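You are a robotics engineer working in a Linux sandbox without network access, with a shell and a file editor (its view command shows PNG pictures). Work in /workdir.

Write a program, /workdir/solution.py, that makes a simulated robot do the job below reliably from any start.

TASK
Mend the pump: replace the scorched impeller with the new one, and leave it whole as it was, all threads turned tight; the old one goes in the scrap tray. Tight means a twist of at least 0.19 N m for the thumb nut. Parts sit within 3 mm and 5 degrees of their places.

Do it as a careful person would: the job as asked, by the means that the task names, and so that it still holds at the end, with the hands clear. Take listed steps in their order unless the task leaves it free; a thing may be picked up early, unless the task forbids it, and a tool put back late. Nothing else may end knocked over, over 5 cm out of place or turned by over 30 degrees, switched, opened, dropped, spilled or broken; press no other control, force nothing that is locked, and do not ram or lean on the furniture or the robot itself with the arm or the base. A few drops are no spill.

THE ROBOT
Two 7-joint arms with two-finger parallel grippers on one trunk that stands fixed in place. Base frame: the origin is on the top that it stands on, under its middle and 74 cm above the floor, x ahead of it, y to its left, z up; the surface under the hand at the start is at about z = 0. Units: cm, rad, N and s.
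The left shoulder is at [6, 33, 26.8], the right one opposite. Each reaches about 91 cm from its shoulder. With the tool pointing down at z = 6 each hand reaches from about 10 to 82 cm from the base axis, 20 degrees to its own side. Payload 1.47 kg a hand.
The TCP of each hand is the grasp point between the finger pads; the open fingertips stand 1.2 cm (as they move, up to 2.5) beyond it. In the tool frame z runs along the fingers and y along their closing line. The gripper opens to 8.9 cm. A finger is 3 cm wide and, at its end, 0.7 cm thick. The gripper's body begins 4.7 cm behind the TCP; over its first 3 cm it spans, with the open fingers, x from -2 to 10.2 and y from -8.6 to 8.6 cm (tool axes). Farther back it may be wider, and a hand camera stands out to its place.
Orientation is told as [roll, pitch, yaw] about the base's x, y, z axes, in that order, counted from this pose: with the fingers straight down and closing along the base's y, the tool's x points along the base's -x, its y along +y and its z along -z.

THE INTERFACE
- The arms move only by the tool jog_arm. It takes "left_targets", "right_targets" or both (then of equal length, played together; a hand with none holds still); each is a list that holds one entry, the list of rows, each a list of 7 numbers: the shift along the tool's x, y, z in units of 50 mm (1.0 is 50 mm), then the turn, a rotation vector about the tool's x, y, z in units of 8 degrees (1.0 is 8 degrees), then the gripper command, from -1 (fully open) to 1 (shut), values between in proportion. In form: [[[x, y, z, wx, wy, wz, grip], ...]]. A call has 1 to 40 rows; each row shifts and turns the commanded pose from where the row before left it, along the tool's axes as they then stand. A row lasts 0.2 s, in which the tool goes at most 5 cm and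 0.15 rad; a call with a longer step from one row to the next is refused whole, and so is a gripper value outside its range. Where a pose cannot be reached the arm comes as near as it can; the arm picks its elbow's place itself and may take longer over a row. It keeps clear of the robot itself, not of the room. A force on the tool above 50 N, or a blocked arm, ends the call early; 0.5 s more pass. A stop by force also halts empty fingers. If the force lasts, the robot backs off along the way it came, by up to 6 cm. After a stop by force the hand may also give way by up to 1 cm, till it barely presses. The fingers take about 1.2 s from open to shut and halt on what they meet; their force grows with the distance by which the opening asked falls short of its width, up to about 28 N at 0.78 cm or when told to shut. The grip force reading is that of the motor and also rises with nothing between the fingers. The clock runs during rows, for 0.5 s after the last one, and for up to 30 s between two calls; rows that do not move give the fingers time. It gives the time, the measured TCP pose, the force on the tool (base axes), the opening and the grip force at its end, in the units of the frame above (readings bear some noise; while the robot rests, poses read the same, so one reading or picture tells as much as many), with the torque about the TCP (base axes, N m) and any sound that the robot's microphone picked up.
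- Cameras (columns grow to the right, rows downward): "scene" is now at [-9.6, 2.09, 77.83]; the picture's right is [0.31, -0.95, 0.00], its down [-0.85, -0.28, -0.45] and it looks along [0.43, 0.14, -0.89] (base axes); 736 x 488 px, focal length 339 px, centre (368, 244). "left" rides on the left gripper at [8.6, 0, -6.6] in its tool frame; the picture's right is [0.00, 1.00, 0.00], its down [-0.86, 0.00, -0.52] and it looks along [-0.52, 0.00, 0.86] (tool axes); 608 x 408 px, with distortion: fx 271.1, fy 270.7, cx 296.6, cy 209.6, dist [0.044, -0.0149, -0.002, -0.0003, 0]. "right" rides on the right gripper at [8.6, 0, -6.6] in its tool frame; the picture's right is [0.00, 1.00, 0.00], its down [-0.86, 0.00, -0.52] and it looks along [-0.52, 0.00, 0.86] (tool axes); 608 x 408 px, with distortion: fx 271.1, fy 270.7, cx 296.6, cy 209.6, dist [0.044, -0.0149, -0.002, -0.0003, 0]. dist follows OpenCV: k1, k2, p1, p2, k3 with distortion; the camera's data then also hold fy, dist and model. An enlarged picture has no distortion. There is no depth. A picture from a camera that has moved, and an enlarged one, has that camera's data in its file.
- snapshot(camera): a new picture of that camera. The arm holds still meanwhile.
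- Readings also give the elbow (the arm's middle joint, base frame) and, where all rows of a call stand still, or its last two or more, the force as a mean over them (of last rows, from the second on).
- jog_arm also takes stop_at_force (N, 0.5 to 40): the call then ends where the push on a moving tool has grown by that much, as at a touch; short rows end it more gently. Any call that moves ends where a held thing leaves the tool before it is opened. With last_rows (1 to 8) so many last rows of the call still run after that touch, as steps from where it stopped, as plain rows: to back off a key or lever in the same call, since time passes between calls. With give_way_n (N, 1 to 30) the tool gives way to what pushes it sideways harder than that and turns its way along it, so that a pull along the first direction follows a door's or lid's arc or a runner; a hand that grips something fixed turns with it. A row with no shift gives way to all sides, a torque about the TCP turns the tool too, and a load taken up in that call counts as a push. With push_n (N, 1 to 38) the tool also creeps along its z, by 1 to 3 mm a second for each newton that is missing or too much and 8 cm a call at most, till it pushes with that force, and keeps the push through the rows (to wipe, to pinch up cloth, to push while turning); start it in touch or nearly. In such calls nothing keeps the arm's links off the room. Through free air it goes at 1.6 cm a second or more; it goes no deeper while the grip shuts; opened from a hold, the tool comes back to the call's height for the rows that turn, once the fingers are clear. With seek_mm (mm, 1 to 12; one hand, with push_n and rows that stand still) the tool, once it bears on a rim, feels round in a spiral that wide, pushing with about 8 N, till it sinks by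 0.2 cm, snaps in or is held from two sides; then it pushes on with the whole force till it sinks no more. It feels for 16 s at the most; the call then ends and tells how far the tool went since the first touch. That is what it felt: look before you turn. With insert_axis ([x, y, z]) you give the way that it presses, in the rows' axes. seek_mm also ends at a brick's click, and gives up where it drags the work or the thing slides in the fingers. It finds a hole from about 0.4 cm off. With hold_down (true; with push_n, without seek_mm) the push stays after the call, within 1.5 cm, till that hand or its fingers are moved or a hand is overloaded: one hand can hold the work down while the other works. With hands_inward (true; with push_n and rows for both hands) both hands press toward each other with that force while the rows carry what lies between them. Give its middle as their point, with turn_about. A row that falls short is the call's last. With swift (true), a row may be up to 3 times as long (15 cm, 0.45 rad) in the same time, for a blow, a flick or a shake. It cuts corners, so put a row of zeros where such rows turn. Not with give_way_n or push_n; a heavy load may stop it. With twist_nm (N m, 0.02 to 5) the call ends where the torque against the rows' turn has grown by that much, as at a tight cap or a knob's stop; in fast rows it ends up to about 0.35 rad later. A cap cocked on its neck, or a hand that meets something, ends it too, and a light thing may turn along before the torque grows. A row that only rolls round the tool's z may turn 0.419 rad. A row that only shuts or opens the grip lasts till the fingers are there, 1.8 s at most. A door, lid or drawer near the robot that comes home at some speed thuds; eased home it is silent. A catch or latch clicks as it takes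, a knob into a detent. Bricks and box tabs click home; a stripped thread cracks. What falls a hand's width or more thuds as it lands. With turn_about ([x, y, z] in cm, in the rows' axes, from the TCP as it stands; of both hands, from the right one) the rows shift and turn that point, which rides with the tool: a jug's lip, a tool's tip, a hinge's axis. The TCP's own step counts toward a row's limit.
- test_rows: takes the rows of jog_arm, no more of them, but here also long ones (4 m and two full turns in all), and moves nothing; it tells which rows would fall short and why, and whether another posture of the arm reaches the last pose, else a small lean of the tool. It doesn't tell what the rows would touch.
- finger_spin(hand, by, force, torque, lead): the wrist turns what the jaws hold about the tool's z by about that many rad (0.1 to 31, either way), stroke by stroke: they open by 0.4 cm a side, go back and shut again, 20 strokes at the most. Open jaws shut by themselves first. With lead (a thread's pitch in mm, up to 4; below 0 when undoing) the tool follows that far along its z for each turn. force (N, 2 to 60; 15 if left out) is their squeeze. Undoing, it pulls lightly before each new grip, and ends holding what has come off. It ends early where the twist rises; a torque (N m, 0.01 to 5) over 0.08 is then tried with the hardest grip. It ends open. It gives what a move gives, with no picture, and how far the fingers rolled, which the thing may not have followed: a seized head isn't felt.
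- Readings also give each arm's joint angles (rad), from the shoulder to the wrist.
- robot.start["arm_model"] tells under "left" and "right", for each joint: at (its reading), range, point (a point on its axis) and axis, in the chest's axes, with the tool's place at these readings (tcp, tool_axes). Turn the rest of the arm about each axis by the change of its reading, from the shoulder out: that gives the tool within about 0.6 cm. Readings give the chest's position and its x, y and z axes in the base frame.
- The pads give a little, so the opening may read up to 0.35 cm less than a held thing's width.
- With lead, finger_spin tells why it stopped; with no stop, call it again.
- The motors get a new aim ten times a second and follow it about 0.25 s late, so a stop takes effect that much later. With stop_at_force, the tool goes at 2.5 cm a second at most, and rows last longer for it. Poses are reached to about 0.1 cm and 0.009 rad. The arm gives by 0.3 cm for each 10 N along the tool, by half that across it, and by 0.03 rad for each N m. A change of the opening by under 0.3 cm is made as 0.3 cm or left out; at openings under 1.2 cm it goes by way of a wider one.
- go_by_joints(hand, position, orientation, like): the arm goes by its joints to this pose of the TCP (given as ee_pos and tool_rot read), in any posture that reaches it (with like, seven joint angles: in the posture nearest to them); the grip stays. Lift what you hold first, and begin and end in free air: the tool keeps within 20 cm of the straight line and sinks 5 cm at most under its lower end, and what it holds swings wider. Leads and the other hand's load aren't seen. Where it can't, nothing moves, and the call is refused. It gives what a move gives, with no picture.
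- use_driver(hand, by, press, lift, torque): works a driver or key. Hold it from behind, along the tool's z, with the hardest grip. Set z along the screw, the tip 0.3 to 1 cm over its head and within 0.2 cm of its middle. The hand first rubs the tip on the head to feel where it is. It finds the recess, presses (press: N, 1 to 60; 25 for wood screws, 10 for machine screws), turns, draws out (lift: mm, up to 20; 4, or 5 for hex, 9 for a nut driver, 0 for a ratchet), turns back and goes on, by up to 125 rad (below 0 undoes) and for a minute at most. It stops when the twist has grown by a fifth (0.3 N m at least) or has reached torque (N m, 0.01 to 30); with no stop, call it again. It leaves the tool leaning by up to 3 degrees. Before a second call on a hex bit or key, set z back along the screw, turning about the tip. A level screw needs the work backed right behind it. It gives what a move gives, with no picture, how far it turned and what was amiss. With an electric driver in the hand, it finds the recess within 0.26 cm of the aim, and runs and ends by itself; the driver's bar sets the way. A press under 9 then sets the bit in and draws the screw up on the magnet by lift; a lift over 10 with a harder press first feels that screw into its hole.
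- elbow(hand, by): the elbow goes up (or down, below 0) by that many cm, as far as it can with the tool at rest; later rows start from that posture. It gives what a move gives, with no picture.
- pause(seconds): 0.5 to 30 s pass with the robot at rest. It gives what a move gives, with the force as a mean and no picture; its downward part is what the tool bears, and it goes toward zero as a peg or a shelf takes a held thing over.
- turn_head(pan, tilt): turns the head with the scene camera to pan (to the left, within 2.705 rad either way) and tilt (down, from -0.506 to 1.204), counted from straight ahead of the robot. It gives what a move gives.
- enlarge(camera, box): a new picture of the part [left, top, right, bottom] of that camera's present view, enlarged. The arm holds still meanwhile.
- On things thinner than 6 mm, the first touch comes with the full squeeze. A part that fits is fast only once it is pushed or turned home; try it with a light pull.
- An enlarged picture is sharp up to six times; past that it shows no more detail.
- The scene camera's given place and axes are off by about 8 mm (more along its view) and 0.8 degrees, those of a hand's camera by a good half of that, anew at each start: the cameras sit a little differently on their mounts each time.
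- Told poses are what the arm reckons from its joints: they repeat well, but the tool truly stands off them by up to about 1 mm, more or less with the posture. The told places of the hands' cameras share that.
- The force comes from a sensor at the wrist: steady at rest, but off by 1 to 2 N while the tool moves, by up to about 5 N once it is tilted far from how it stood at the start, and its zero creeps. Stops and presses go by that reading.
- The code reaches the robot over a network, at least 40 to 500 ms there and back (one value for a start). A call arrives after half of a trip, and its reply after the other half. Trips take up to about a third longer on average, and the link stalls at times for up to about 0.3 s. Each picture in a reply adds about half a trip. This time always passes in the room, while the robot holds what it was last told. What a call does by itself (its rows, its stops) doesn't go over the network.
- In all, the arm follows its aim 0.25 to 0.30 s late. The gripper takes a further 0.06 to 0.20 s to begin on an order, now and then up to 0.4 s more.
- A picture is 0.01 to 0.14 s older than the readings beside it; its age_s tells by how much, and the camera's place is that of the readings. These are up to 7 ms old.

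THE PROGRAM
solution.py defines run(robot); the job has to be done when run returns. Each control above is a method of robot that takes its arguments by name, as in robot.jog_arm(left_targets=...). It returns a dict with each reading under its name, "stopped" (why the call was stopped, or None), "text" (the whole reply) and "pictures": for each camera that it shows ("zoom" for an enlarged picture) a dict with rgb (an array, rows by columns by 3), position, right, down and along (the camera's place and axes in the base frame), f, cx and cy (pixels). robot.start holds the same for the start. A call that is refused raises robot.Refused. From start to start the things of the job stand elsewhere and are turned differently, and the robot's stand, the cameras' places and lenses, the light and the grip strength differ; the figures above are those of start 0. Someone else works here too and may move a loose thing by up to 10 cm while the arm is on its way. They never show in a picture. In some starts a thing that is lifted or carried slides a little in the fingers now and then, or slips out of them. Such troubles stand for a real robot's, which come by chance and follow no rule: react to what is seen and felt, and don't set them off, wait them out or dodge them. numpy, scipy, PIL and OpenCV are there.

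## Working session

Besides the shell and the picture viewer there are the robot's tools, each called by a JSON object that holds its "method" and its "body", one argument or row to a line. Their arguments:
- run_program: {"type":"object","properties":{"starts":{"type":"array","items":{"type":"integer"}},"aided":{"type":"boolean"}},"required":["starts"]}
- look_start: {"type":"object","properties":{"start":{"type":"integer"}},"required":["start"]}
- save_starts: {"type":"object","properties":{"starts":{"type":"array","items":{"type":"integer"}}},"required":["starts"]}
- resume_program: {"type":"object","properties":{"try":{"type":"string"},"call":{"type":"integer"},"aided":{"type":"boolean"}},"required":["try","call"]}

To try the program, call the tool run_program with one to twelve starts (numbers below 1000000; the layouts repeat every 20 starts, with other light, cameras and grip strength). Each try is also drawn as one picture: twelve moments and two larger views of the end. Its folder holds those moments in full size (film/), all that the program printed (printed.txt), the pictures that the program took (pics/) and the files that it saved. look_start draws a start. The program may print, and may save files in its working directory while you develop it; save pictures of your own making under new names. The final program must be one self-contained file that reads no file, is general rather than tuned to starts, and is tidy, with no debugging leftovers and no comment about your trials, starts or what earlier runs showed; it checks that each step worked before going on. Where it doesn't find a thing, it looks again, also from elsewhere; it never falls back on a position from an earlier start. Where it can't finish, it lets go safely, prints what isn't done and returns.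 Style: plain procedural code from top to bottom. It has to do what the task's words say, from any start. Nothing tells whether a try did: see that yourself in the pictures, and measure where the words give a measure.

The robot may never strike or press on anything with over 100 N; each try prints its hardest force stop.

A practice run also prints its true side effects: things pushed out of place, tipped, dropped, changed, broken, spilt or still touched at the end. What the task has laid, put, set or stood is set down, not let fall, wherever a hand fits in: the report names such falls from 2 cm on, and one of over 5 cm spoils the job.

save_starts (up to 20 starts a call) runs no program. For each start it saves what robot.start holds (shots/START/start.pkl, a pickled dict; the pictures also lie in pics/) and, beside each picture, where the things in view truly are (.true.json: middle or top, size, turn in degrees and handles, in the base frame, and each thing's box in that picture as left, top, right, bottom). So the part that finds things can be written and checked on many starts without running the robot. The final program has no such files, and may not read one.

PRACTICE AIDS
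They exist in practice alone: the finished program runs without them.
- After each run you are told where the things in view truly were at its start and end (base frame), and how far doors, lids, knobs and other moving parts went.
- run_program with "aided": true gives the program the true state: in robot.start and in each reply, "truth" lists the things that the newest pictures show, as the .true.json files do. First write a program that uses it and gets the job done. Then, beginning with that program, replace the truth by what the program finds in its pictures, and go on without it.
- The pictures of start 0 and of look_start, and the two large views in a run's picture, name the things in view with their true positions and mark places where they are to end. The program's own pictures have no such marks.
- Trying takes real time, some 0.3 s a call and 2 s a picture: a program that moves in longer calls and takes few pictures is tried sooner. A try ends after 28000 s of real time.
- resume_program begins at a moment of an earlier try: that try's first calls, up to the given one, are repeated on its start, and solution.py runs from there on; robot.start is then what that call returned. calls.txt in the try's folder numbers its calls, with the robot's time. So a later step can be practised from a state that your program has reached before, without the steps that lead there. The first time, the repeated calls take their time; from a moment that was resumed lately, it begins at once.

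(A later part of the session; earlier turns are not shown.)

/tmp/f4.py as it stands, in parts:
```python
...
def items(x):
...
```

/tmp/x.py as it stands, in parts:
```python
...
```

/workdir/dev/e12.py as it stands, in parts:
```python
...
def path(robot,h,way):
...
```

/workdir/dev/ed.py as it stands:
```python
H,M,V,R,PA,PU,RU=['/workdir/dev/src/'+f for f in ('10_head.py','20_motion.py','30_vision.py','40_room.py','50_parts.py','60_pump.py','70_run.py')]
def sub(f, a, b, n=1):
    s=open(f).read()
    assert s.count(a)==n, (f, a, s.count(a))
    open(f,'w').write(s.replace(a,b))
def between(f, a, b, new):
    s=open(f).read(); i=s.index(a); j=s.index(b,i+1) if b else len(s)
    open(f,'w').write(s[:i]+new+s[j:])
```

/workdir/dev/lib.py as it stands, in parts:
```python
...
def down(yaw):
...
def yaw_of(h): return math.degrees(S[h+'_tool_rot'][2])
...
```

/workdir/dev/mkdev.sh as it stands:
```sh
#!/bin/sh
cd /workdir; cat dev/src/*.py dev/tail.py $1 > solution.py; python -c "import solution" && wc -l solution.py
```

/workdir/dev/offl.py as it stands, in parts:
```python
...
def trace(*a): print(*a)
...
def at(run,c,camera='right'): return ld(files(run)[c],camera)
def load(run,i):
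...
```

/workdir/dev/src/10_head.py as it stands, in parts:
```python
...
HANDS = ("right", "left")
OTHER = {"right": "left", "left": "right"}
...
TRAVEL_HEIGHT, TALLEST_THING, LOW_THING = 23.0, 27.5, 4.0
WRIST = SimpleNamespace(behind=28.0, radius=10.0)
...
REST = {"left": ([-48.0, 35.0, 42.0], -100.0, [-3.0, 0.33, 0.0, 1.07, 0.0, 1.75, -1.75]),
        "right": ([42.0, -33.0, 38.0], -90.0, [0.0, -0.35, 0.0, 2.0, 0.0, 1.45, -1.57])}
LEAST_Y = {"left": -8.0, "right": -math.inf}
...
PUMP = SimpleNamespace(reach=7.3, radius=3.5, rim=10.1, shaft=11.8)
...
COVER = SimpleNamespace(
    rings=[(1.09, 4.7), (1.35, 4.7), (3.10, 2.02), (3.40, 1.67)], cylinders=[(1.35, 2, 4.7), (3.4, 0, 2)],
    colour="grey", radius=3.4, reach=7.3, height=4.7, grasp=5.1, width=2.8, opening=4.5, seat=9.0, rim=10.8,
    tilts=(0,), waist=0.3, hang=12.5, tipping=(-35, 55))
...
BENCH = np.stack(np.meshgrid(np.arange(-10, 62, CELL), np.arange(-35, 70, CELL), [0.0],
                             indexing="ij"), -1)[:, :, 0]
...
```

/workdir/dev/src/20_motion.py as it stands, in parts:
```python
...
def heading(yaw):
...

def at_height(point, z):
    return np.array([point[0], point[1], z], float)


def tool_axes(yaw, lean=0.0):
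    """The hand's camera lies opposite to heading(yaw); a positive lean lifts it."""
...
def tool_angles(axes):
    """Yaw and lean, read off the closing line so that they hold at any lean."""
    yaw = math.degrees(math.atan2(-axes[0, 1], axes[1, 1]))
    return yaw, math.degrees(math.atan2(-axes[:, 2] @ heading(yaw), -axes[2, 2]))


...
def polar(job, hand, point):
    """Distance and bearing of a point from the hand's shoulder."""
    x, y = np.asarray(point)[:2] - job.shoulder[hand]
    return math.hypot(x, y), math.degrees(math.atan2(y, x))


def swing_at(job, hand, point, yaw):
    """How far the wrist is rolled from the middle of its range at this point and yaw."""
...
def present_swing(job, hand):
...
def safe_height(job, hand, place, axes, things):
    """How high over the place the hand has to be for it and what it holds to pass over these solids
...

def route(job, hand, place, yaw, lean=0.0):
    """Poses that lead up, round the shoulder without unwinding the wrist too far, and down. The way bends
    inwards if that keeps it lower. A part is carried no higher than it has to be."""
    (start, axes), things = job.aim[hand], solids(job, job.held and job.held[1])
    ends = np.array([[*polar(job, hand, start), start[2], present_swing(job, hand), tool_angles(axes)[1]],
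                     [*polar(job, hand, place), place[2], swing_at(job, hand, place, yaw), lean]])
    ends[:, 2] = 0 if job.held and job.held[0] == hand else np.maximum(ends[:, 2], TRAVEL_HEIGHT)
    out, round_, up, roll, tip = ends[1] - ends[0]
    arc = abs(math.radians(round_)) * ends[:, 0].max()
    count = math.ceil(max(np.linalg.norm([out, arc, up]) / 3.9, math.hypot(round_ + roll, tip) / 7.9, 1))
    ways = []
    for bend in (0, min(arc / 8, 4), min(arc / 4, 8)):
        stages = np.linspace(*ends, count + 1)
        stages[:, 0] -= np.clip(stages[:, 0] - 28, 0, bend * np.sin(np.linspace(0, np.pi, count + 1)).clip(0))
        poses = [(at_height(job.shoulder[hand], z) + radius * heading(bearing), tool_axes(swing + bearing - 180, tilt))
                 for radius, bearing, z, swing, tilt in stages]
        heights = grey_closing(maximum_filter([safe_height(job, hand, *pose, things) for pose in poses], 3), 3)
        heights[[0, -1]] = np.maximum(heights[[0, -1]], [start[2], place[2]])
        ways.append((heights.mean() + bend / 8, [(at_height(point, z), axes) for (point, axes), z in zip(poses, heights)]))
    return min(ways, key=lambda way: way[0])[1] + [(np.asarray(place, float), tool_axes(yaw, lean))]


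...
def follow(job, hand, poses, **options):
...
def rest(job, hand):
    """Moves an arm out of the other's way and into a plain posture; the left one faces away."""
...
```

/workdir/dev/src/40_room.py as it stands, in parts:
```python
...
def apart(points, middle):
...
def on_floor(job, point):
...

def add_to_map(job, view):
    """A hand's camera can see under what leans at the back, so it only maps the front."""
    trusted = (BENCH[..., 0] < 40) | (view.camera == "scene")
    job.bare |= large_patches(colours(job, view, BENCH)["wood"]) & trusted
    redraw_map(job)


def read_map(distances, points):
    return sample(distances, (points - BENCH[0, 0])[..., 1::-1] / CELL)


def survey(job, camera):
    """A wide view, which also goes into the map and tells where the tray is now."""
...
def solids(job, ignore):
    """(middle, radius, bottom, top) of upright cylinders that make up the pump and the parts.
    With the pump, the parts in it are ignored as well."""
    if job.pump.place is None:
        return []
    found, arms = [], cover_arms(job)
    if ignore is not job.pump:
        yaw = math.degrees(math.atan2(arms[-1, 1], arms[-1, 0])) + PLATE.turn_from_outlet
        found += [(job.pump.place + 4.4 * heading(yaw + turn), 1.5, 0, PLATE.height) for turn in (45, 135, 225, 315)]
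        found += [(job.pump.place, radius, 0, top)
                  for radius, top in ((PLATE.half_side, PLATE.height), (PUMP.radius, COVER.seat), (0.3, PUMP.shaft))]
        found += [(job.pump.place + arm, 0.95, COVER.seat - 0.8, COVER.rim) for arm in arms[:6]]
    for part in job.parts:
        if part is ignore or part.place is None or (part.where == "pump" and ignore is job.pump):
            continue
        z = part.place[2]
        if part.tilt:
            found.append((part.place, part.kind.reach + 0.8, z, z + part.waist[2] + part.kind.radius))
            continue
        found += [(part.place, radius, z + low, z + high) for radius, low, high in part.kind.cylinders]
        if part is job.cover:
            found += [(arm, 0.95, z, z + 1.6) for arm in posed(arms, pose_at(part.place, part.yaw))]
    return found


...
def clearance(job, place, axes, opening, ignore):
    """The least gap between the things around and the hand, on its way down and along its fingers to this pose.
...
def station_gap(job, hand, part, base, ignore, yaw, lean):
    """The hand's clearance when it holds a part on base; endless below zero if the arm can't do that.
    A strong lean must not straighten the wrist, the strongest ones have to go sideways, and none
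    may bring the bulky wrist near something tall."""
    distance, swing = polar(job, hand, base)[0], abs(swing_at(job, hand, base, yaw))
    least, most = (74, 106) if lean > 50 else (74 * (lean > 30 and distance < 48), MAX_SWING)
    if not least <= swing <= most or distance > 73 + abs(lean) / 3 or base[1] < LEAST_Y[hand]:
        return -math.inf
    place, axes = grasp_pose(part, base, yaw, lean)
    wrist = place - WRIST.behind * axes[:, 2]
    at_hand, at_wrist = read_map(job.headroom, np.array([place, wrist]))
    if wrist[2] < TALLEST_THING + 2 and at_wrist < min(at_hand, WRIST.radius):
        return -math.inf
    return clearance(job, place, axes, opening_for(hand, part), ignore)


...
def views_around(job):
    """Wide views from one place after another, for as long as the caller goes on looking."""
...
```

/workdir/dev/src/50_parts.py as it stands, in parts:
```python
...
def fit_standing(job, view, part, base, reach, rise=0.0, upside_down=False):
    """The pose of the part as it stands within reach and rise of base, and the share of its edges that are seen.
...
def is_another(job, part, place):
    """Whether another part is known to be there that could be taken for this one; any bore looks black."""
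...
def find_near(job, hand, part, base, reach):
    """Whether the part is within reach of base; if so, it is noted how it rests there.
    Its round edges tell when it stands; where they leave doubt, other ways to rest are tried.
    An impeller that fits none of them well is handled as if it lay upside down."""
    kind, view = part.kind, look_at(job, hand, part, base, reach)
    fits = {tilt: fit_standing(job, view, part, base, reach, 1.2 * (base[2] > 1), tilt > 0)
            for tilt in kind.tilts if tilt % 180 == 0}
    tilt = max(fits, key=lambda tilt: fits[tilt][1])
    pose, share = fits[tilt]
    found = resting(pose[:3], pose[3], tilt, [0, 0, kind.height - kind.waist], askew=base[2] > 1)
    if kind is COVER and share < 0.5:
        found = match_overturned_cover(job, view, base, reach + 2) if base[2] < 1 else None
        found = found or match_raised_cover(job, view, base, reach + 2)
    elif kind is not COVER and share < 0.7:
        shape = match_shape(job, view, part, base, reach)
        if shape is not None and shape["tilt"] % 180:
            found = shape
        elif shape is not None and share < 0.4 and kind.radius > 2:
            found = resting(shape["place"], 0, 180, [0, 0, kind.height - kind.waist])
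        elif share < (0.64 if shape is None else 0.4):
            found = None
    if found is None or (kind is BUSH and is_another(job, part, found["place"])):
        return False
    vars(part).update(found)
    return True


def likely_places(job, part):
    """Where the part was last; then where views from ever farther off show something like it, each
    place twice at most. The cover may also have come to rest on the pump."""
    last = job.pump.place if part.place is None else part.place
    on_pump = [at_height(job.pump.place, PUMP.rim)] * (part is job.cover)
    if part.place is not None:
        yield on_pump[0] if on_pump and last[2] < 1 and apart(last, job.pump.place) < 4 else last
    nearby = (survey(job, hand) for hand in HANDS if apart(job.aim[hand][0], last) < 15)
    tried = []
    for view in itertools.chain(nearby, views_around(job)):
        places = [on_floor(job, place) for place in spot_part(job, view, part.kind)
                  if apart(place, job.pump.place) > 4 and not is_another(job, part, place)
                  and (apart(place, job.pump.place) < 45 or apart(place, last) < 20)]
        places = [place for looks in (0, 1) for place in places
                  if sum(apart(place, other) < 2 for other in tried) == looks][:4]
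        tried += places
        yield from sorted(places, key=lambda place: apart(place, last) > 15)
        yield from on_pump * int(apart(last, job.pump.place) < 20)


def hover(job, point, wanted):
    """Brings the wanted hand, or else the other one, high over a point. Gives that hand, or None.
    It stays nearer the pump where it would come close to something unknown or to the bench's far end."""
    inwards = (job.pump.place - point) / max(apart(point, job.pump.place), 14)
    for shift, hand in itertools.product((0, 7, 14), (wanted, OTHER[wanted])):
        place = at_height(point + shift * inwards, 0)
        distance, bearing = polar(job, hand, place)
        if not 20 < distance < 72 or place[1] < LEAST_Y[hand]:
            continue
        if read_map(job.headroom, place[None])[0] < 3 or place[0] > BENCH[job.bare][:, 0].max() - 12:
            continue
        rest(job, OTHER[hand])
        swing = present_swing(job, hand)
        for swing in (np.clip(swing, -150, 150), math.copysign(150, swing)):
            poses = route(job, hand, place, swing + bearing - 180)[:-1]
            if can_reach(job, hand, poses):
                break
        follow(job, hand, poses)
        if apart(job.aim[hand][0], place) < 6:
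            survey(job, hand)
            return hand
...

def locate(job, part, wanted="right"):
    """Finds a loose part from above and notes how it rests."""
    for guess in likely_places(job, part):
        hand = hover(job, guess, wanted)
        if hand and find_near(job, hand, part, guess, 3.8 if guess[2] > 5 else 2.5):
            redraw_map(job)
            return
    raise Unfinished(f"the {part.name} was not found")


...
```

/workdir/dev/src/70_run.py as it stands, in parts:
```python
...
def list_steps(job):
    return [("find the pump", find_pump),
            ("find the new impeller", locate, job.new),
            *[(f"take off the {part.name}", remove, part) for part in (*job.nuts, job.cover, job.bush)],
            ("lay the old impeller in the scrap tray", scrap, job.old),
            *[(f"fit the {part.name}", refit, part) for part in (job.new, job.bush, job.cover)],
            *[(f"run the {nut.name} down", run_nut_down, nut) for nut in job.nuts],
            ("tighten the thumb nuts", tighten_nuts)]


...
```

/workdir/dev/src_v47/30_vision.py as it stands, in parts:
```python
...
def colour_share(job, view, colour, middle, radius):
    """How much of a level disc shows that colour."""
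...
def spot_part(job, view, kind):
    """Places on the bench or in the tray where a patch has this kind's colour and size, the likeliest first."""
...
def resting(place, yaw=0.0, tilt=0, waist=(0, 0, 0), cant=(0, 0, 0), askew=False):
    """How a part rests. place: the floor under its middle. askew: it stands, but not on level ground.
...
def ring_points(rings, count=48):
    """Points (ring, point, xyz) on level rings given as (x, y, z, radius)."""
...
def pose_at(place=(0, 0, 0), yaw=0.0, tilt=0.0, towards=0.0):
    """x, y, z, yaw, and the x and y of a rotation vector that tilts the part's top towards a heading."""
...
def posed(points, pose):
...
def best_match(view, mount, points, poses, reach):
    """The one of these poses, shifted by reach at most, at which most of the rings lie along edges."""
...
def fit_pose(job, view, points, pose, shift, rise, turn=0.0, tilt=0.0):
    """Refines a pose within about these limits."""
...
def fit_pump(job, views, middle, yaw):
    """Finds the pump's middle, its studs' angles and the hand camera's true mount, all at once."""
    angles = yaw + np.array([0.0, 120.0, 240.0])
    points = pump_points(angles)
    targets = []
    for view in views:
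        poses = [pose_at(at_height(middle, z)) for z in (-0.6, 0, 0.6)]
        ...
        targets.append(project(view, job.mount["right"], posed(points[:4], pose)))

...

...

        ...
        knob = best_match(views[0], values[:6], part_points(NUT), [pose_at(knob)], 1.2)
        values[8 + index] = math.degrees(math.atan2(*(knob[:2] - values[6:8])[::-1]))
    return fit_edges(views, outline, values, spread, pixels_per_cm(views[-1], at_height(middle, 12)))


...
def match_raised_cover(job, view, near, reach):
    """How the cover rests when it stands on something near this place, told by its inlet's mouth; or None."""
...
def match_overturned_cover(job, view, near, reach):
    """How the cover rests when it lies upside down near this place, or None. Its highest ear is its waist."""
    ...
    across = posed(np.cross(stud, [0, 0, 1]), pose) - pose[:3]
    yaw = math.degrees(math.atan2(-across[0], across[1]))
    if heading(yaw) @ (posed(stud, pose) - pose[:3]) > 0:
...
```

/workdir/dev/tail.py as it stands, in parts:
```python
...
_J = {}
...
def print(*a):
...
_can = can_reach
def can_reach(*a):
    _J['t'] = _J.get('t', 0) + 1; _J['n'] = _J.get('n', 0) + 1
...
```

{"method": "resume_program", "body": {
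  "try": "050_start725",
  "call": 461,
  "aided": true
}}

```text
start 725: the program ran to its end; ended at 731 s after 2 calls; force stops 0; side effects: none; picture: runs/052_start725/film.png
truly, at the start (base frame, cm): new impeller middle [35.5, -6.3, 1.8], turned -60.0 degrees; thrust bush middle [23.5, 23.0, 10.8], turned -90.0 degrees; pump cover middle [24.6, 22.5, 11.4], turned -90.0 degrees; thumb nut middle [28.7, 23.0, 11.3], turned -90.0 degrees; thumb nut middle [21.3, 27.7, 11.3], turned -90.0 degrees; thumb nut middle [20.5, 18.7, 11.3], turned -90.0 degrees; scrap top [21.6, 48.6, 0.4], turned -108.0 degrees; pump leaflet middle [55.1, 19.9, 13.3], turned -104.0 degrees; scrap tray middle [21.6, 48.6, 1.3], turned -108.0 degrees; tool box lid middle [60.4, -26.0, 16.7], turned to -0.0 degrees (shut 0.0, open 105.0)
truly, at the end (base frame, cm): new impeller middle [38.8, -22.3, 2.1], turned -146.0 degrees; thrust bush middle [35.0, 12.5, 0.5], turned -139.0 degrees; pump cover middle [25.9, 3.2, 2.4], turned -100.0 degrees; thumb nut middle [27.2, -9.8, 1.7], turned 4.0 degrees; thumb nut middle [16.0, -7.8, 1.7], turned -95.0 degrees; thumb nut middle [12.2, 8.7, 1.7], turned 170.0 degrees; scorched impeller middle [21.4, 48.5, 2.2], turned -112.0 degrees; scrap top [21.6, 48.6, 0.4], turned -108.0 degrees; tool box lid middle [60.4, -26.0, 16.7], turned to -0.0 degrees (shut 0.0, open 105.0); chiller plate middle [30.5, -31.4, 1.5], turned 0.0 degrees; chiller plate middle [30.5, -39.6, 1.5], turned 0.0 degrees; tool box middle [60.5, -26.0, 6.2], turned -88.0 degrees; plate rest middle [30.5, -43.7, 0.6], turned -90.0 degrees
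truly, parts that move: tool box lid turns from 0 (shut) to 105 (open) degrees: -0 at the start, -0 to -0 on the way, -0 at the end
[0.014, -0.38, -0.01, 1.981, -0.003, 1.541, -1.569]
["{'name': 'tool box lid', 'centre': [60.4, -26.0, 16.7], 'handles': [[49.8, -26.4, 13.1]], 'moves': 'turns', 'axis': [-0.", "{'name': 'tool box', 'centre': [60.5, -26.0, 6.2], 'size': [40.0, 20.8, 12.3], 'yaw': -88.0, 'tilt': 0, 'foot_top_z': [0"]
["{'name': 'tool box lid', 'centre': [60.4, -26.0, 16.7], 'handles': [[49.8, -26.4, 13.1]], 'moves': 'turns', 'axis': [-0.", "{'name': 'tool box', 'centre': [60.5, -26.0, 6.2], 'size': [40.0, 20.8, 12.3], 'yaw': -88.0, 'tilt': 0, 'foot_top_z': [0"]
```

```bash
cd /workdir; cat > solution.py <<'E'
def run(robot):
    print(robot.start.get("right_joint angles"), robot.start.get("right_ee_pos"), robot.start.get("right_elbow"))
    robot.turn_head(pan=-0.4, tilt=0.9)
E
grep -n 'go_by' runs/050_start725/calls.txt | awk '{print $1}' | cut -d: -f1 | while read n; do sed -n "$((n-1)),${n}p" runs/050_start725/calls.txt | awk 'NR==1{t=$2} NR==2{printf "%s:%.1fs ", $1,$2-t}'; done; echo; dev/L 050_start725 200 | sed -n '/^\[864/,$p' | grep -E 'STOP|SETDOWN|approach|TEXT'
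```

```text
3:1.9s 29:5.3s 42:1.3s 380:1.1s 408:1.5s 461:7.3s 509:1.8s 609:1.1s 627:1.2s 654:1.1s 672:5.7s 834:1.0s 855:1.2s 861:0.8s 881:6.5s 908:1.0s 926:1.3s 1010:3.5s 
[864 1418s] approach right 387.99 -20 180 4.58
[872 1436s] STOP stopped in row 35 (right hand): the arm was blocked (hand on something outside); the commanded pose is now the measured one
[872 1436s] SETDOWN False right [33.75 -6.75 0. ] 133.41 62 at [32.33 -5.16 9.99] elbow [ 9.3 -7.11 41.1 ] F [-0.1 0.2 -1.4] stopped in row 35 (right hand): the arm was blocked (hand on something outs
[879 1455s] SETDOWN True right [16.25 2. 0. ] 328.68 62 at [22.64 -1.89 5.33] elbow [ 26.4 -15.9 40.2] F [ 0. -0.1 0.2] None
[888 1478s] approach right 505 0 90 4.34
[911 1521s] approach right 220 -20 90 7.17
[924 1545s] SETDOWN True right [14.25 -8.25 0. ] 341.57 62 at [ 20.95 -10.48 6.35] elbow [ 17.59 -23.7 52.61] F [ 0. -0.3 0. ] None
[933 1561s] approach right 192.15 0 0 4.65
```

{"method": "resume_program", "body": {
  "try": "050_start725",
  "call": 536
}}

```text
start 725: the program ran to its end; ended at 838 s after 1 calls; force stops 0; side effects: none; picture: runs/053_start725/film.png
truly, at the start (base frame, cm): new impeller middle [35.5, -6.3, 1.8], turned -60.0 degrees; thrust bush middle [23.5, 23.0, 10.8], turned -90.0 degrees; pump cover middle [24.6, 22.5, 11.4], turned -90.0 degrees; thumb nut middle [28.7, 23.0, 11.3], turned -90.0 degrees; thumb nut middle [21.3, 27.7, 11.3], turned -90.0 degrees; thumb nut middle [20.5, 18.7, 11.3], turned -90.0 degrees; scrap top [21.6, 48.6, 0.4], turned -108.0 degrees; pump leaflet middle [55.1, 19.9, 13.3], turned -104.0 degrees; scrap tray middle [21.6, 48.6, 1.3], turned -108.0 degrees; tool box lid middle [60.4, -26.0, 16.7], turned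 to -0.0 degrees (shut 0.0, open 105.0)
truly, at the end (base frame, cm): new impeller middle [23.5, 23.0, 8.4], turned -111.0 degrees; thrust bush middle [35.0, 12.5, 0.5], turned -139.0 degrees; pump cover middle [25.9, 3.2, 2.4], turned -100.0 degrees; thumb nut middle [27.2, -9.8, 1.7], turned 4.0 degrees; thumb nut middle [16.0, -7.8, 1.7], turned -95.0 degrees; thumb nut middle [12.2, 8.7, 1.7], turned 170.0 degrees; scorched impeller middle [21.4, 48.5, 2.2], turned -112.0 degrees; scrap top [21.6, 48.6, 0.4], turned -108.0 degrees; scrap tray middle [21.6, 48.6, 1.3], turned -108.0 degrees; pump leaflet middle [55.1, 19.9, 13.3], turned -104.0 degrees
truly, parts that move: tool box lid turns from 0 (shut) to 105 (open) degrees: -0 at the start, -0 to -0 on the way, -0 at the end
[0.768, 0.476, 0.641, 1.515, -0.29, 1.248, -0.34] [23.48, 23.04, 22.39] [16.19, -18.8, 50.9]
```

```bash
cd /workdir; for d in runs/050_*; do echo -n "${d: -3}: "; sed -n '/===== 1 find/,/===== 2 /p' $d/log.txt | grep -E 'sight.*impeller  |=====|TEXT' | sed -E 's/ +/ /g; s/\[([0-9]+) [0-9]+s\] /\1 /; s/sight new impeller //; s/=====.*//; s/TEXT.*/OOR/' | tr '\n' ';' | cut -c1-330; echo; done
```

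```text
720: 18 ;23 [3.1 0.94 0. 0. ] 0.25 0.17;27 [-2.26 -5.22 -0. -0. ] 0.09 0.28;30 OOR;32 [-9.06 12.27 -0. 0. ] 0.05 0.0;36 [27.98 23.02 0.4 0. ] 0.08 0.0;41 [24.49 10.99 0. -0. ] 0.91 1.0;41 ;

721: 17 ;22 [15.25 11.17 0. 0. ] 0.92 1.0;22 ;

722: 18 ;23 [24.06 12.12 0. 0. ] 0.42 0.57;27 [ 2.73 2.06 0. -0. ] 0.33 0.57;34 [57.28 30.3 -1.02 -0. ] 0.22 1.0;40 OOR;44 [ 8.85 27.34 0. 0. ] 0.33 0.79;49 [18.74 -7.39 0. -0. ] 0.92 1.0;49 ;

723: 18 ;23 [33.24 2.06 -0. -0. ] 0.44 0.54;27 [12.84 -3.81 0. -0. ] 0.92 1.0;27 ;

724: 17 ;22 [19.24 16.89 -0. -0. ] 0.39 0.54;26 [25.5 18.9 -0. -0. ] 0.22 0.29;29 OOR;31 [-6.09 24.68 0. 0. ] 0.0 0.0;37 [30.06 46.15 -1.4 -0. ] 0.11 0.0;44 [23.77 3.76 0. -0. ] 0.9 1.0;44 ;

725: 18 ;22 OOR;24 [-3.64 25.83 -0. -0. ] 0.08 0.0;27 OOR;28 OOR;34 [45.24 19.43 1.03 0. ] 0.16 0.78;38 [51.32 39.16 -2.23 -0. ] 0.19 0.78;47 [18.28 27.29 -0. -0. ] 0.47 0.57;51 [30.85 24.27 -0. -0. ] 0.42 0.15;55 [35.49 -6.3 0. -0. ] 0.91 1.0;55 ;

726: 18 ;23 [45.45 5.99 -0. -0. ] 0.19 0.76;27 [51.98 23.08 0. 0. ] 0.28 0.97;31 [ 4.91 -1.29 0. -0. ] 0.21 0.31;35 [ 1.57 -3.71 -0. -0. ] 0.27 0.53;40 [ 16.28 -11.69 0. 0. ] 0.88 1.0;40 ;

727: 18 ;23 [ 3.38 0.73 -0. -0. ] 0.15 0.26;27 [11.95 19.66 0. 0. ] 0.0 0.0;31 [44.76 17.99 -0. -0. ] 0.17 0.78;35 [-2.29 -5.44 0. 0. ] 0.08 0.24;40 [21.75 -9.58 0. 0. ] 0.91 0.99;40 ;

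728: 17 ;22 [19.4 6.95 0. -0. ] 0.4 0.51;26 [22.2 -0.34 0. -0. ] 0.94 1.0;26 ;

729: 18 ;23 [7.3 0.11 0. 0. ] 0.07 0.14;27 [-2.27 7.91 0. 0. ] 0.0 0.0;31 [ 3.86 6.34 0. -0. ] 0.03 0.0;36 [24.84 15.33 0. 0. ] 0.1 0.0;43 [25.9 11.15 -0. -0. ] 0.17 0.92;47 [23.1 2.52 0. 0. ] 0.4 0.43;51 [36.69 -4.66 0. 0. ] 0.94 1.0;51 ;

731: 17 ;22 [33.84 2.77 0. 0. ] 0.93 1.0;22 ;

736: 17 ;22 [31.5 6.55 0. 0. ] 0.2 0.38;26 [21.8 -5.61 0. -0. ] 0.92 1.0;26 ;
```

```bash
cd /workdir; dev/T 050_start728 16 100; dev/T 050_start720 5 100; dev/T 050_start729 5 100
```

```text
[240 390s] SLIP at [31.13 3.84 14.6 ] width 3.68
[246 393s] sight third nut [27.89 13. 9.6 -0. ] 0.08 0.0
[250 396s] sight third nut [30.33 5.31 0. 0. ] 0.0 0.0
[255 398s] sight third nut [26.95 11.45 -0. 0. ] 0.4 0.03
[262 418s] sight third nut [31.52 35.3 -0.68 -0. ] 0.42 1.0
[269 437s] sight third nut [22.23 31.59 0.4 -0. ] 0.31 1.0
[274 440s] sight third nut [34.8 27.52 0.4 0. ] 0.38 0.93
[278 443s] sight third nut [24.9 23.7 0.4 0. ] 0.42 1.0
[285 461s] sight third nut [31.45 35.25 -0.4 0. ] 0.23 1.0
[295 481s] sight third nut [27.22 10.71 -0. -0. ] 0.5 0.08
[302 494s] sight third nut [30.11 22.69 0. -0. ] 0.21 0.08
[306 497s] sight third nut [22.54 31.26 0.4 -0. ] 0.35 0.96
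[313 509s] sight third nut [25.06 23.44 0.4 0. ] 0.33 1.0
[317 511s] sight third nut [34.89 27.2 0.4 0. ] 0.42 0.88
[333 565s] TEXT right hand out of reach, approached as far as the arm can: row 27 (row 27: the arm i
[335 565s] sight third nut [26.87 35.47 0.4 0. ] 0.1 0.0
[369 548s] SLIP at [22.86 -2.49 14.8 ] width 2.79
[375 551s] sight thrust bush [18.65 3.78 10.28 -0. ] 0.59 1.0
[379 553s] sight thrust bush [23.1 -2.16 -0. 0. ] 0.43 0.67
[384 556s] sight thrust bush [ 31.04 -11.86 0. 0. ] 0.75 0.0
[388 559s] sight thrust bush [13.76 8.21 -0. -0. ] 0.42 0.67
[573 816s] SLIP at [28.5 7.97 17.55] width 2.79
[579 819s] sight thrust bush [28.93 7.98 10.28 0. ] 0.54 0.0
[583 821s] sight thrust bush [26.47 7.51 -0. 0. ] 0.2 0.06
[588 823s] sight thrust bush [23.67 12.36 0. -0. ] 0.2 0.0
[592 825s] sight thrust bush [12.1 0.41 0. -0. ] 0.01 0.0
```

```bash
cd /workdir; python dev/pics.py 4 0.6 050_start728:249,250,255,295 050_start720:374,375 050_start729:578,579
```

```text
(no output)
```

View /tmp/a.png

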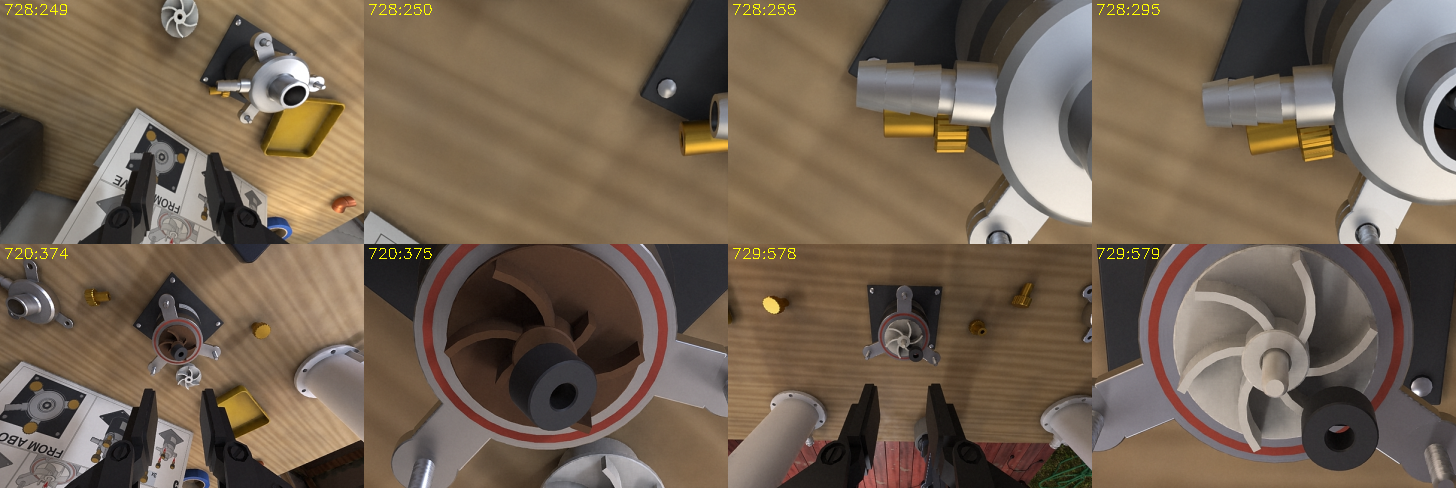

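```bash
cd /workdir; grep -h 'sight' runs/046_start620/log.txt | sed -E 's/ +/ /g' | awk '{for(i=1;i<=NF;i++) if ($i ~ /^(9|1[0-2])\.[0-9]*$/ && $(i+1) ~ /\]|^-?0\.$/) {print; break}}' | grep impeller | head -5; cat > /tmp/t.py <<'E'
exec(open('/workdir/dev/offl.py').read())
for run,st,c in (('050_start720','slip369',375),('050_start729','slip573',579),('048_start716','slip253',259)):
    job=load(run,st); v=at(run,c); base=at_height(job.pump.place,10.8)
    for part in (job.bush,job.new,job.old,job.nuts[0]):
        fit_standing(job,v,part,base,3.8,1.2)
# empty pump / seated views as phantoms
import re
res={}
for d in sorted(glob.glob('/workdir/runs/04[78]*')):
    run=d.split('/')[-1]; job=load(run,6); base=at_height(job.pump.place,10.8)
    for l in open(d+'/log.txt'):
        m=re.match(r'\[(\d+) \d+s\] sight (new|old) impeller  \[.* 6.55 ',l)
        if m:
            v=at(run,int(m[1])); trace=lambda *a:None
            for part in (job.bush,job.new,job.old):
                p,s=fit_standing(job,v,part,base,3.8,1.2); res.setdefault((m[2],part.name),[]).append(round(float(s),2))
for k,v in res.items(): print(k,sorted(v)[-5:])
E
python /tmp/t.py
```

```text
[418 652s] sight new impeller [24.7 10.99 0. 0. ] 0.92 1.0
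[418 652s] sight new impeller down [24.7 10.98 -0. 0. ] 0.49 1.0
[422 654s] sight new impeller [24.66 10.99 0. -0. ] 0.94 1.0
[422 654s] sight new impeller down [24.66 10.97 0. -0. ] 0.54 1.0
[428 666s] sight new impeller [24.71 11. 0. -0. ] 0.88 0.93
sight thrust bush  [18.81  3.98  9.77  0.  ] 0.4583333333333333 1.0
sight new impeller  [17.57  2.28  9.17 -0.  ] 0.4652777777777778 0.16666666666666666
sight old impeller  [17.57  2.28  9.17 -0.  ] 0.4652777777777778 0.7222222222222222
sight first thumb nut  [17.91  1.05  9.78 -0.  ] 0.5 0.0
sight thrust bush  [27.01  6.45 10.11 -0.  ] 0.9583333333333334 0.9027777777777778
sight new impeller  [30.15  7.76 10.55  0.  ] 0.4583333333333333 0.9583333333333334
sight old impeller  [30.15  7.76 10.55  0.  ] 0.4583333333333333 0.0
sight first thumb nut  [30.69  8.64 12.55 -0.  ] 0.4583333333333333 0.0
sight thrust bush  [27.99  7.37 11.48 -0.  ] 0.5 0.013888888888888888
sight new impeller  [27.18  8.2   9.63 -0.  ] 0.5763888888888888 0.125
sight old impeller  [27.18  8.2   9.63 -0.  ] 0.5763888888888888 0.875
sight first thumb nut  [27.03  7.51 11.15 -0.  ] 0.3541666666666667 0.0Traceback (most recent call last):
  File "/tmp/t.py", line 10, in <module>
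    run=d.split('/')[-1]; job=load(run,6); base=at_height(job.pump.place,10.8)
                              ~~~~^^^^^^^
  File "<string>", line 31, in load
  File "<string>", line 24, in state
FileNotFoundError: [Errno 2] No such file or directory: '/workdir/runs/048_start716/state6.pkl'
```

```bash
cd /workdir/dev; cat > /tmp/e.py <<'E'
from ed import *
between(V, 'def match_raised_cover(job, view, near, reach):', 'def match_overturned_cover(', '''def match_raised(job, view, kind, near, reach):
    """How a part rests when it stands on something near this place, told by its top's edges; or None."""
    mount, fits = job.mount[view.camera], []
    top = ring_points([(0, 0, 0, radius) for radius, _ in kind.rings[:2]])
    for tilt, towards in [(0, 0)] + [(22, towards) for towards in range(0, 360, 60)]:
        poses = [pose_at(near + [0, 0, kind.height + z], 0, tilt, towards) for z in np.arange(-1.2, 2.4, 0.7)]
        pose = fit_pose(job, view, top, best_match(view, mount, top, poses, reach), 0.5, 1, 0, 15)[0]
        fits.append(fit_pose(job, view, top, pose, 0.5, 1, 0, 15))
    pose, share = max(fits, key=lambda fit: fit[1])
    coloured = kind is COVER or colour_share(job, view, kind.colour, pose[:3], kind.rings[:2][-1][0] * 0.9) > 0.5
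    trace("raised", pose, share, coloured)
    pads = kind.grasp - 1.5
    place = posed(np.array([0, 0, pads - kind.height]), pose) - [0, 0, pads]
    if share < 0.7 or not coloured or np.hypot(*pose[4:]) > 40 or place[2] < near[2] - 1.5 or place[2] < -0.5:
        return None
    return resting(place, askew=True)


''')
E
PYTHONPATH=. python /tmp/e.py; cd /workdir; cat > /tmp/t.py <<'E'
exec(open('/workdir/dev/offl.py').read())
for run,st,c in (('050_start720','slip369',375),('050_start729','slip573',579),('048_start716','slip253',259)):
    job=load(run,st); v=at(run,c); base=at_height(job.pump.place,10.8)
    for part in (job.bush,job.new,job.old,job.nuts[0]):
        t=time.time(); r=match_raised(job,v,part.kind,base,3.8); print('   ',run[-3:],part.name,r and r['place'],round(time.time()-t,1))
E
python /tmp/t.py
```

```text
raised [ 18.34   3.49  12.12  -0.   -25.12 -16.69] 0.9583333333333334 True
    720 thrust bush [18.27  3.59 11.08] 1.1
raised [ 17.53   2.77  14.26   0.   -25.56 -18.28] 0.8645833333333334 True
    720 new impeller [17.65  2.6  10.62] 1.2
raised [ 17.53   2.77  14.26   0.   -25.56 -18.28] 0.8645833333333334 False
    720 old impeller None 1.1
raised [16.9   1.34 16.72 -0.   -9.45 19.01] 0.75 False
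    720 first thumb nut None 0.9
raised [27.12  6.48 11.37  0.   -3.03 -4.  ] 0.96875 True
    729 thrust bush [27.1   6.5  10.37] 1.2
raised [28.16  6.64 13.49 -0.   -2.   -2.8 ] 0.8333333333333334 True
    729 new impeller [28.18  6.62  9.79] 1.2
raised [28.16  6.64 13.49 -0.   -2.   -2.8 ] 0.8333333333333334 False
    729 old impeller None 1.2
raised [ 28.19   6.92  12.91   0.   -19.94  -7.63] 0.6458333333333334 False
    729 first thumb nut None 0.8
raised [29.46  7.69  7.97  0.    1.01  0.43] 0.7604166666666666 False
    716 thrust bush None 1.1
raised [ 24.75   8.78  19.07  -0.   -59.26  -4.37] 0.7291666666666666 False
    716 new impeller None 1.1
raised [ 24.75   8.78  19.07  -0.   -59.26  -4.37] 0.7291666666666666 True
    716 old impeller None 1.1
raised [26.46  7.79 14.67 -0.   -3.22 16.16] 0.7083333333333334 False
    716 first thumb nut None 0.8
```

```bash
cd /workdir; cat > /tmp/t.py <<'E'
exec(open('/workdir/dev/offl.py').read())
import re,os
res={}
last=[None]
def trace(*a): last[0]=a
for d in sorted(glob.glob('/workdir/runs/04[4678]*')+glob.glob('/workdir/runs/050*')):
    run=d.split('/')[-1]
    if not os.path.exists(d+'/state4.pkl'): continue
    job=load(run,4); base=at_height(job.pump.place,10.8)
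    for l in open(d+'/log.txt'):
        l=re.sub(' +',' ',l)
        m=re.match(r'\[(\d+) \d+s\] sight (new impeller|old impeller|cover) \[.* (6.55|9\.) .*\] ([\d.]+) ([\d.]+)',l)
        if not m: continue
        share=float(m[4])*(float(m[5])>0.25)
        if m[2]=='cover': key,part=('cover on','nut'),job.nuts[0]
        elif share<0.5: key,part=('empty',m[2]),(job.new if m[2][0]=='n' else job.old)
        else: key,part=(m[2]+' in','bush'),job.bush
        if len(res.get(key,[]))>=22: continue
        r=match_raised(job,at(run,int(m[1])),part.kind,base,3.8)
        res.setdefault(key,[]).append((run[-3:],m[1],round(float(last[0][2]),2),r['place']-base) if r else None)
for k,v in res.items(): print(k,len(v),[x for x in v if x])
E
python /tmp/t.py
```

```text
('cover on', 'nut') 22 []
('old impeller in', 'bush') 22 []
('new impeller in', 'bush') 22 []
('empty', 'new impeller') 7 []
('empty', 'old impeller') 7 []
```

```bash
cd /workdir/dev; cat > /tmp/e.py <<'E'
from ed import *
sub(PA, '''        found = found or match_raised_cover(job, view, base, reach + 2)
    elif kind is not COVER and share < 0.7:
''', '''        found = found or match_raised(job, view, kind, base, reach + 2)
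    elif kind is not COVER and share < 0.7 and base[2] > 1:
        found = match_raised(job, view, kind, base, reach)
    elif kind is not COVER and share < 0.7:
''')
between(PA, 'def likely_places(job, part):', 'def locate(', '''def likely_places(job, part):
    """Where the part was last; then where views from ever farther off show something like it, and
    the pump's top if the part was near that. Each place comes up twice at most."""
    pump, tried = job.pump.place, []
    last = pump if part.place is None else part.place
    on_pump = [at_height(pump, PUMP.rim)] * int(part.place is not None and apart(last, pump) < 20)
    if part.place is not None:
        yield on_pump[0] if last[2] < 1 and apart(last, pump) < 4 else last
    nearby = (survey(job, hand) for hand in HANDS if apart(job.aim[hand][0], last) < 15)
    for view in itertools.chain(nearby, views_around(job)):
        places = [on_floor(job, place) for place in spot_part(job, view, part.kind)
                  if (apart(place, pump) < 45 or apart(place, last) < 20) and apart(place, pump) > 4
                  and read_map(job.headroom, place[None])[0] > -4 and not is_another(job, part, place)]
        places = [place for looks in (0, 1) for place in places[:1] + on_pump + places[1:]
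                  if sum(apart(place, other) < 2 for other in tried) == looks][:4]
        tried += places
        yield from sorted(places, key=lambda place: apart(place, last) > 15)


def hover(job, point, wanted):
    """Brings the wanted hand, or else the other one, high over a point. Gives that hand, or None.
    It stays nearer the pump where it would come close to something unknown or to the bench's far end.
    Beside the pump, the camera goes to the outside so that the pump hides nothing."""
    inwards = (job.pump.place - point) / max(apart(point, job.pump.place), 14)
    for shift, hand in itertools.product((0, 7, 14), (wanted, OTHER[wanted])):
        place = at_height(point + shift * inwards, 0)
        distance, bearing = polar(job, hand, place)
        if not 20 < distance < 72 or place[1] < LEAST_Y[hand]:
            continue
        if read_map(job.headroom, place[None])[0] < 3 or place[0] > BENCH[job.bare][:, 0].max() - 12:
            continue
        rest(job, OTHER[hand])
        swings = [present_swing(job, hand), math.copysign(150, present_swing(job, hand))]
        if point[2] < 1 and apart(point, job.pump.place) < 10:
            swings.insert(0, swing_at(job, hand, place, yaw_of(inwards)))
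        for swing in np.clip(swings, -150, 150):
            poses = route(job, hand, place, swing + bearing - 180)[:-1]
            if can_reach(job, hand, poses):
                break
        follow(job, hand, poses)
        if apart(job.aim[hand][0], place) < 6:
            survey(job, hand)
            return hand
    return None


''')
sub(M, '''def at_height(point, z):''', '''def yaw_of(vector):
    return math.degrees(math.atan2(vector[1], vector[0]))


def at_height(point, z):''')
sub(M, '''    x, y = np.asarray(point)[:2] - job.shoulder[hand]
    return math.hypot(x, y), math.degrees(math.atan2(y, x))
''', '''    way = np.asarray(point)[:2] - job.shoulder[hand]
    return math.hypot(*way), yaw_of(way)
''')
sub(M, '''yaw = math.degrees(math.atan2(-axes[0, 1], axes[1, 1]))''', '''yaw = yaw_of(axes[:, 1]) - 90''')
sub(V, '''math.degrees(math.atan2(*(knob[:2] - values[6:8])[::-1]))''', '''yaw_of(knob[:2] - values[6:8])''')
sub(V, '''yaw = math.degrees(math.atan2(-across[0], across[1]))''', '''yaw = yaw_of(across) - 90''')
sub(R, '''math.degrees(math.atan2(arms[-1, 1], arms[-1, 0]))''', '''yaw_of(arms[-1])''')
between(M, 'def route(job, hand, place, yaw, lean=0.0):', 'def can_reach(', '''def stages_between(first, last):
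    """Even steps from one (radius, bearing, height, swing, lean) about the shoulder to another.
    A strong sideways lean is taken and given up on the spot: rolled while it leans, the wrist may flip over."""
    upright = [end * [1, 1, 1, 1, 0] for end in (first, last) if end[4] > 30 and abs(end[3]) > 60]
    stages = [first]
    for end in [*upright, last]:
        out, around, up, roll, tip = end - stages[-1]
        arc = math.radians(around) * max(first[0], last[0])
        count = math.ceil(max(np.linalg.norm([out, arc, up]) / 3.9, math.hypot(around + roll, tip) / 7.9, 1))
        stages += list(np.linspace(stages[-1], end, count + 1)[1:])
    return np.array(stages)


def route(job, hand, place, yaw, lean=0.0):
    """Poses that lead up, round the shoulder without unwinding the wrist too far, and down. The way bends
    inwards if that keeps it lower. A part is carried no higher than it has to be."""
    (start, axes), things = job.aim[hand], solids(job, job.held and job.held[1])
    ends = np.array([[*polar(job, hand, start), start[2], present_swing(job, hand), tool_angles(axes)[1]],
                     [*polar(job, hand, place), place[2], swing_at(job, hand, place, yaw), lean]])
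    ends[:, 2] = 0 if job.held and job.held[0] == hand else np.maximum(ends[:, 2], TRAVEL_HEIGHT)
    radii, bearings, levels, swings, leans = stages_between(*ends).T
    arc, sweep = math.radians(np.ptp(bearings)) * radii.max(), (bearings - bearings[0]) / (np.ptp(bearings) + 1e-6)
    ways = []
    for bend in (0, min(arc / 8, 4), min(arc / 4, 8)):
        bent = radii - np.minimum((radii - 28).clip(0), bend * np.abs(np.sin(np.pi * sweep)))
        poses = [(at_height(job.shoulder[hand], z) + radius * heading(bearing), tool_axes(swing + bearing - 180, tilt))
                 for radius, bearing, z, swing, tilt in zip(bent, bearings, levels, swings, leans)]
        heights = grey_closing(maximum_filter([safe_height(job, hand, *pose, things) for pose in poses], 3), 3)
        heights[[0, -1]] = np.maximum(heights[[0, -1]], [start[2], place[2]])
        ways.append((heights.mean() + bend / 8, [(at_height(at, z), axes) for (at, axes), z in zip(poses, heights)]))
    return min(ways, key=lambda way: way[0])[1] + [(np.asarray(place, float), tool_axes(yaw, lean))]


''')
sub(R, '''    may bring the bulky wrist near something tall."""''', '''    may bring the bulky wrist near the pump or something tall."""''')
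sub(R, '''        return -math.inf
    return clearance(job, place, axes''', '''        return -math.inf
    if wrist[2] < PUMP.shaft + WRIST.radius and apart(wrist, job.pump.place) < PUMP.radius + WRIST.radius:
        return -math.inf
    return clearance(job, place, axes''')
sub(H, '"right": ([42.0, -33.0, 38.0], -90.0, [0.0, -0.35, 0.0, 2.0, 0.0, 1.45, -1.57])', '"right": ([42.0, -33.0, 44.0], -90.0, [0.0, -0.35, 0.0, 1.8, 0.0, 1.7, -1.57])')
sub(PU, '''        add_to_map(job, view)
    survey(job, "scene")

''', '''        add_to_map(job, view)
    survey(job, "scene")


def find_spare(job):
    """Makes sure of the new impeller before the pump is opened."""
    rest(job, "right")
    locate(job, job.new)

''')
sub(RU, '''("find the new impeller", locate, job.new),''', '''("find the new impeller", find_spare),''')
E
PYTHONPATH=. python /tmp/e.py; cd /workdir; cat >> dev/tail.py <<'E'
_call2 = call
def call(job, control, **k):
    t = job.now['time']; r = _call2(job, control, **k)
    for h in HANDS:
        flipped = job.now[h + '_joint angles'][5] < 0
        if flipped != _J.get('flip' + h, False): trace('FLIP', h, flipped, control, np.array(job.now[h + '_joint angles']), np.array(job.now[h + '_ee_pos']), round(job.now['time'] - t, 1))
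        _J['flip' + h] = flipped
    return r
E
(cat dev/stress.py; echo "SEED=4; MAXDROP=1; STRESS={'nut':70,'cover':45,'bush':45,'impeller':55}") > /tmp/x.py; dev/mkdev.sh /tmp/x.py; python - <<'E'
exec(open('/workdir/dev/offl.py').read())
job=load('050_start731',11); job.held=None
p=route(job,'right',np.array([35.75,-18.25,9]),131.4,62)
for pl,ax in p[::3]: y,l=tool_angles(ax); print(pl,round(swing_at(job,'right',pl,y)),round(l),end='; ')
print(len(route(job,'right',job.aim['right'][0],tool_angles(job.aim['right'][1])[0])))
E
```

```text
1791 solution.py
[18.58  8.   23.  ] 106 0; [21.61  5.87 23.  ] 87 0; [24.37  3.53 23.  ] 68 0; [26.84  1.   23.  ] 50 0; [29.03 -1.68 23.  ] 31 0; [30.92 -4.48 23.  ] 12 0; [32.51 -7.37 23.  ] -6 0; [ 33.79 -10.32  23.  ] -25 0; [ 34.78 -13.3   23.  ] -44 0; [ 35.46 -16.28  23.  ] -63 0; [ 35.75 -18.25  23.  ] -75 8; [ 35.75 -18.25  23.  ] -75 31; [ 35.75 -18.25  23.  ] -75 54; 3
```

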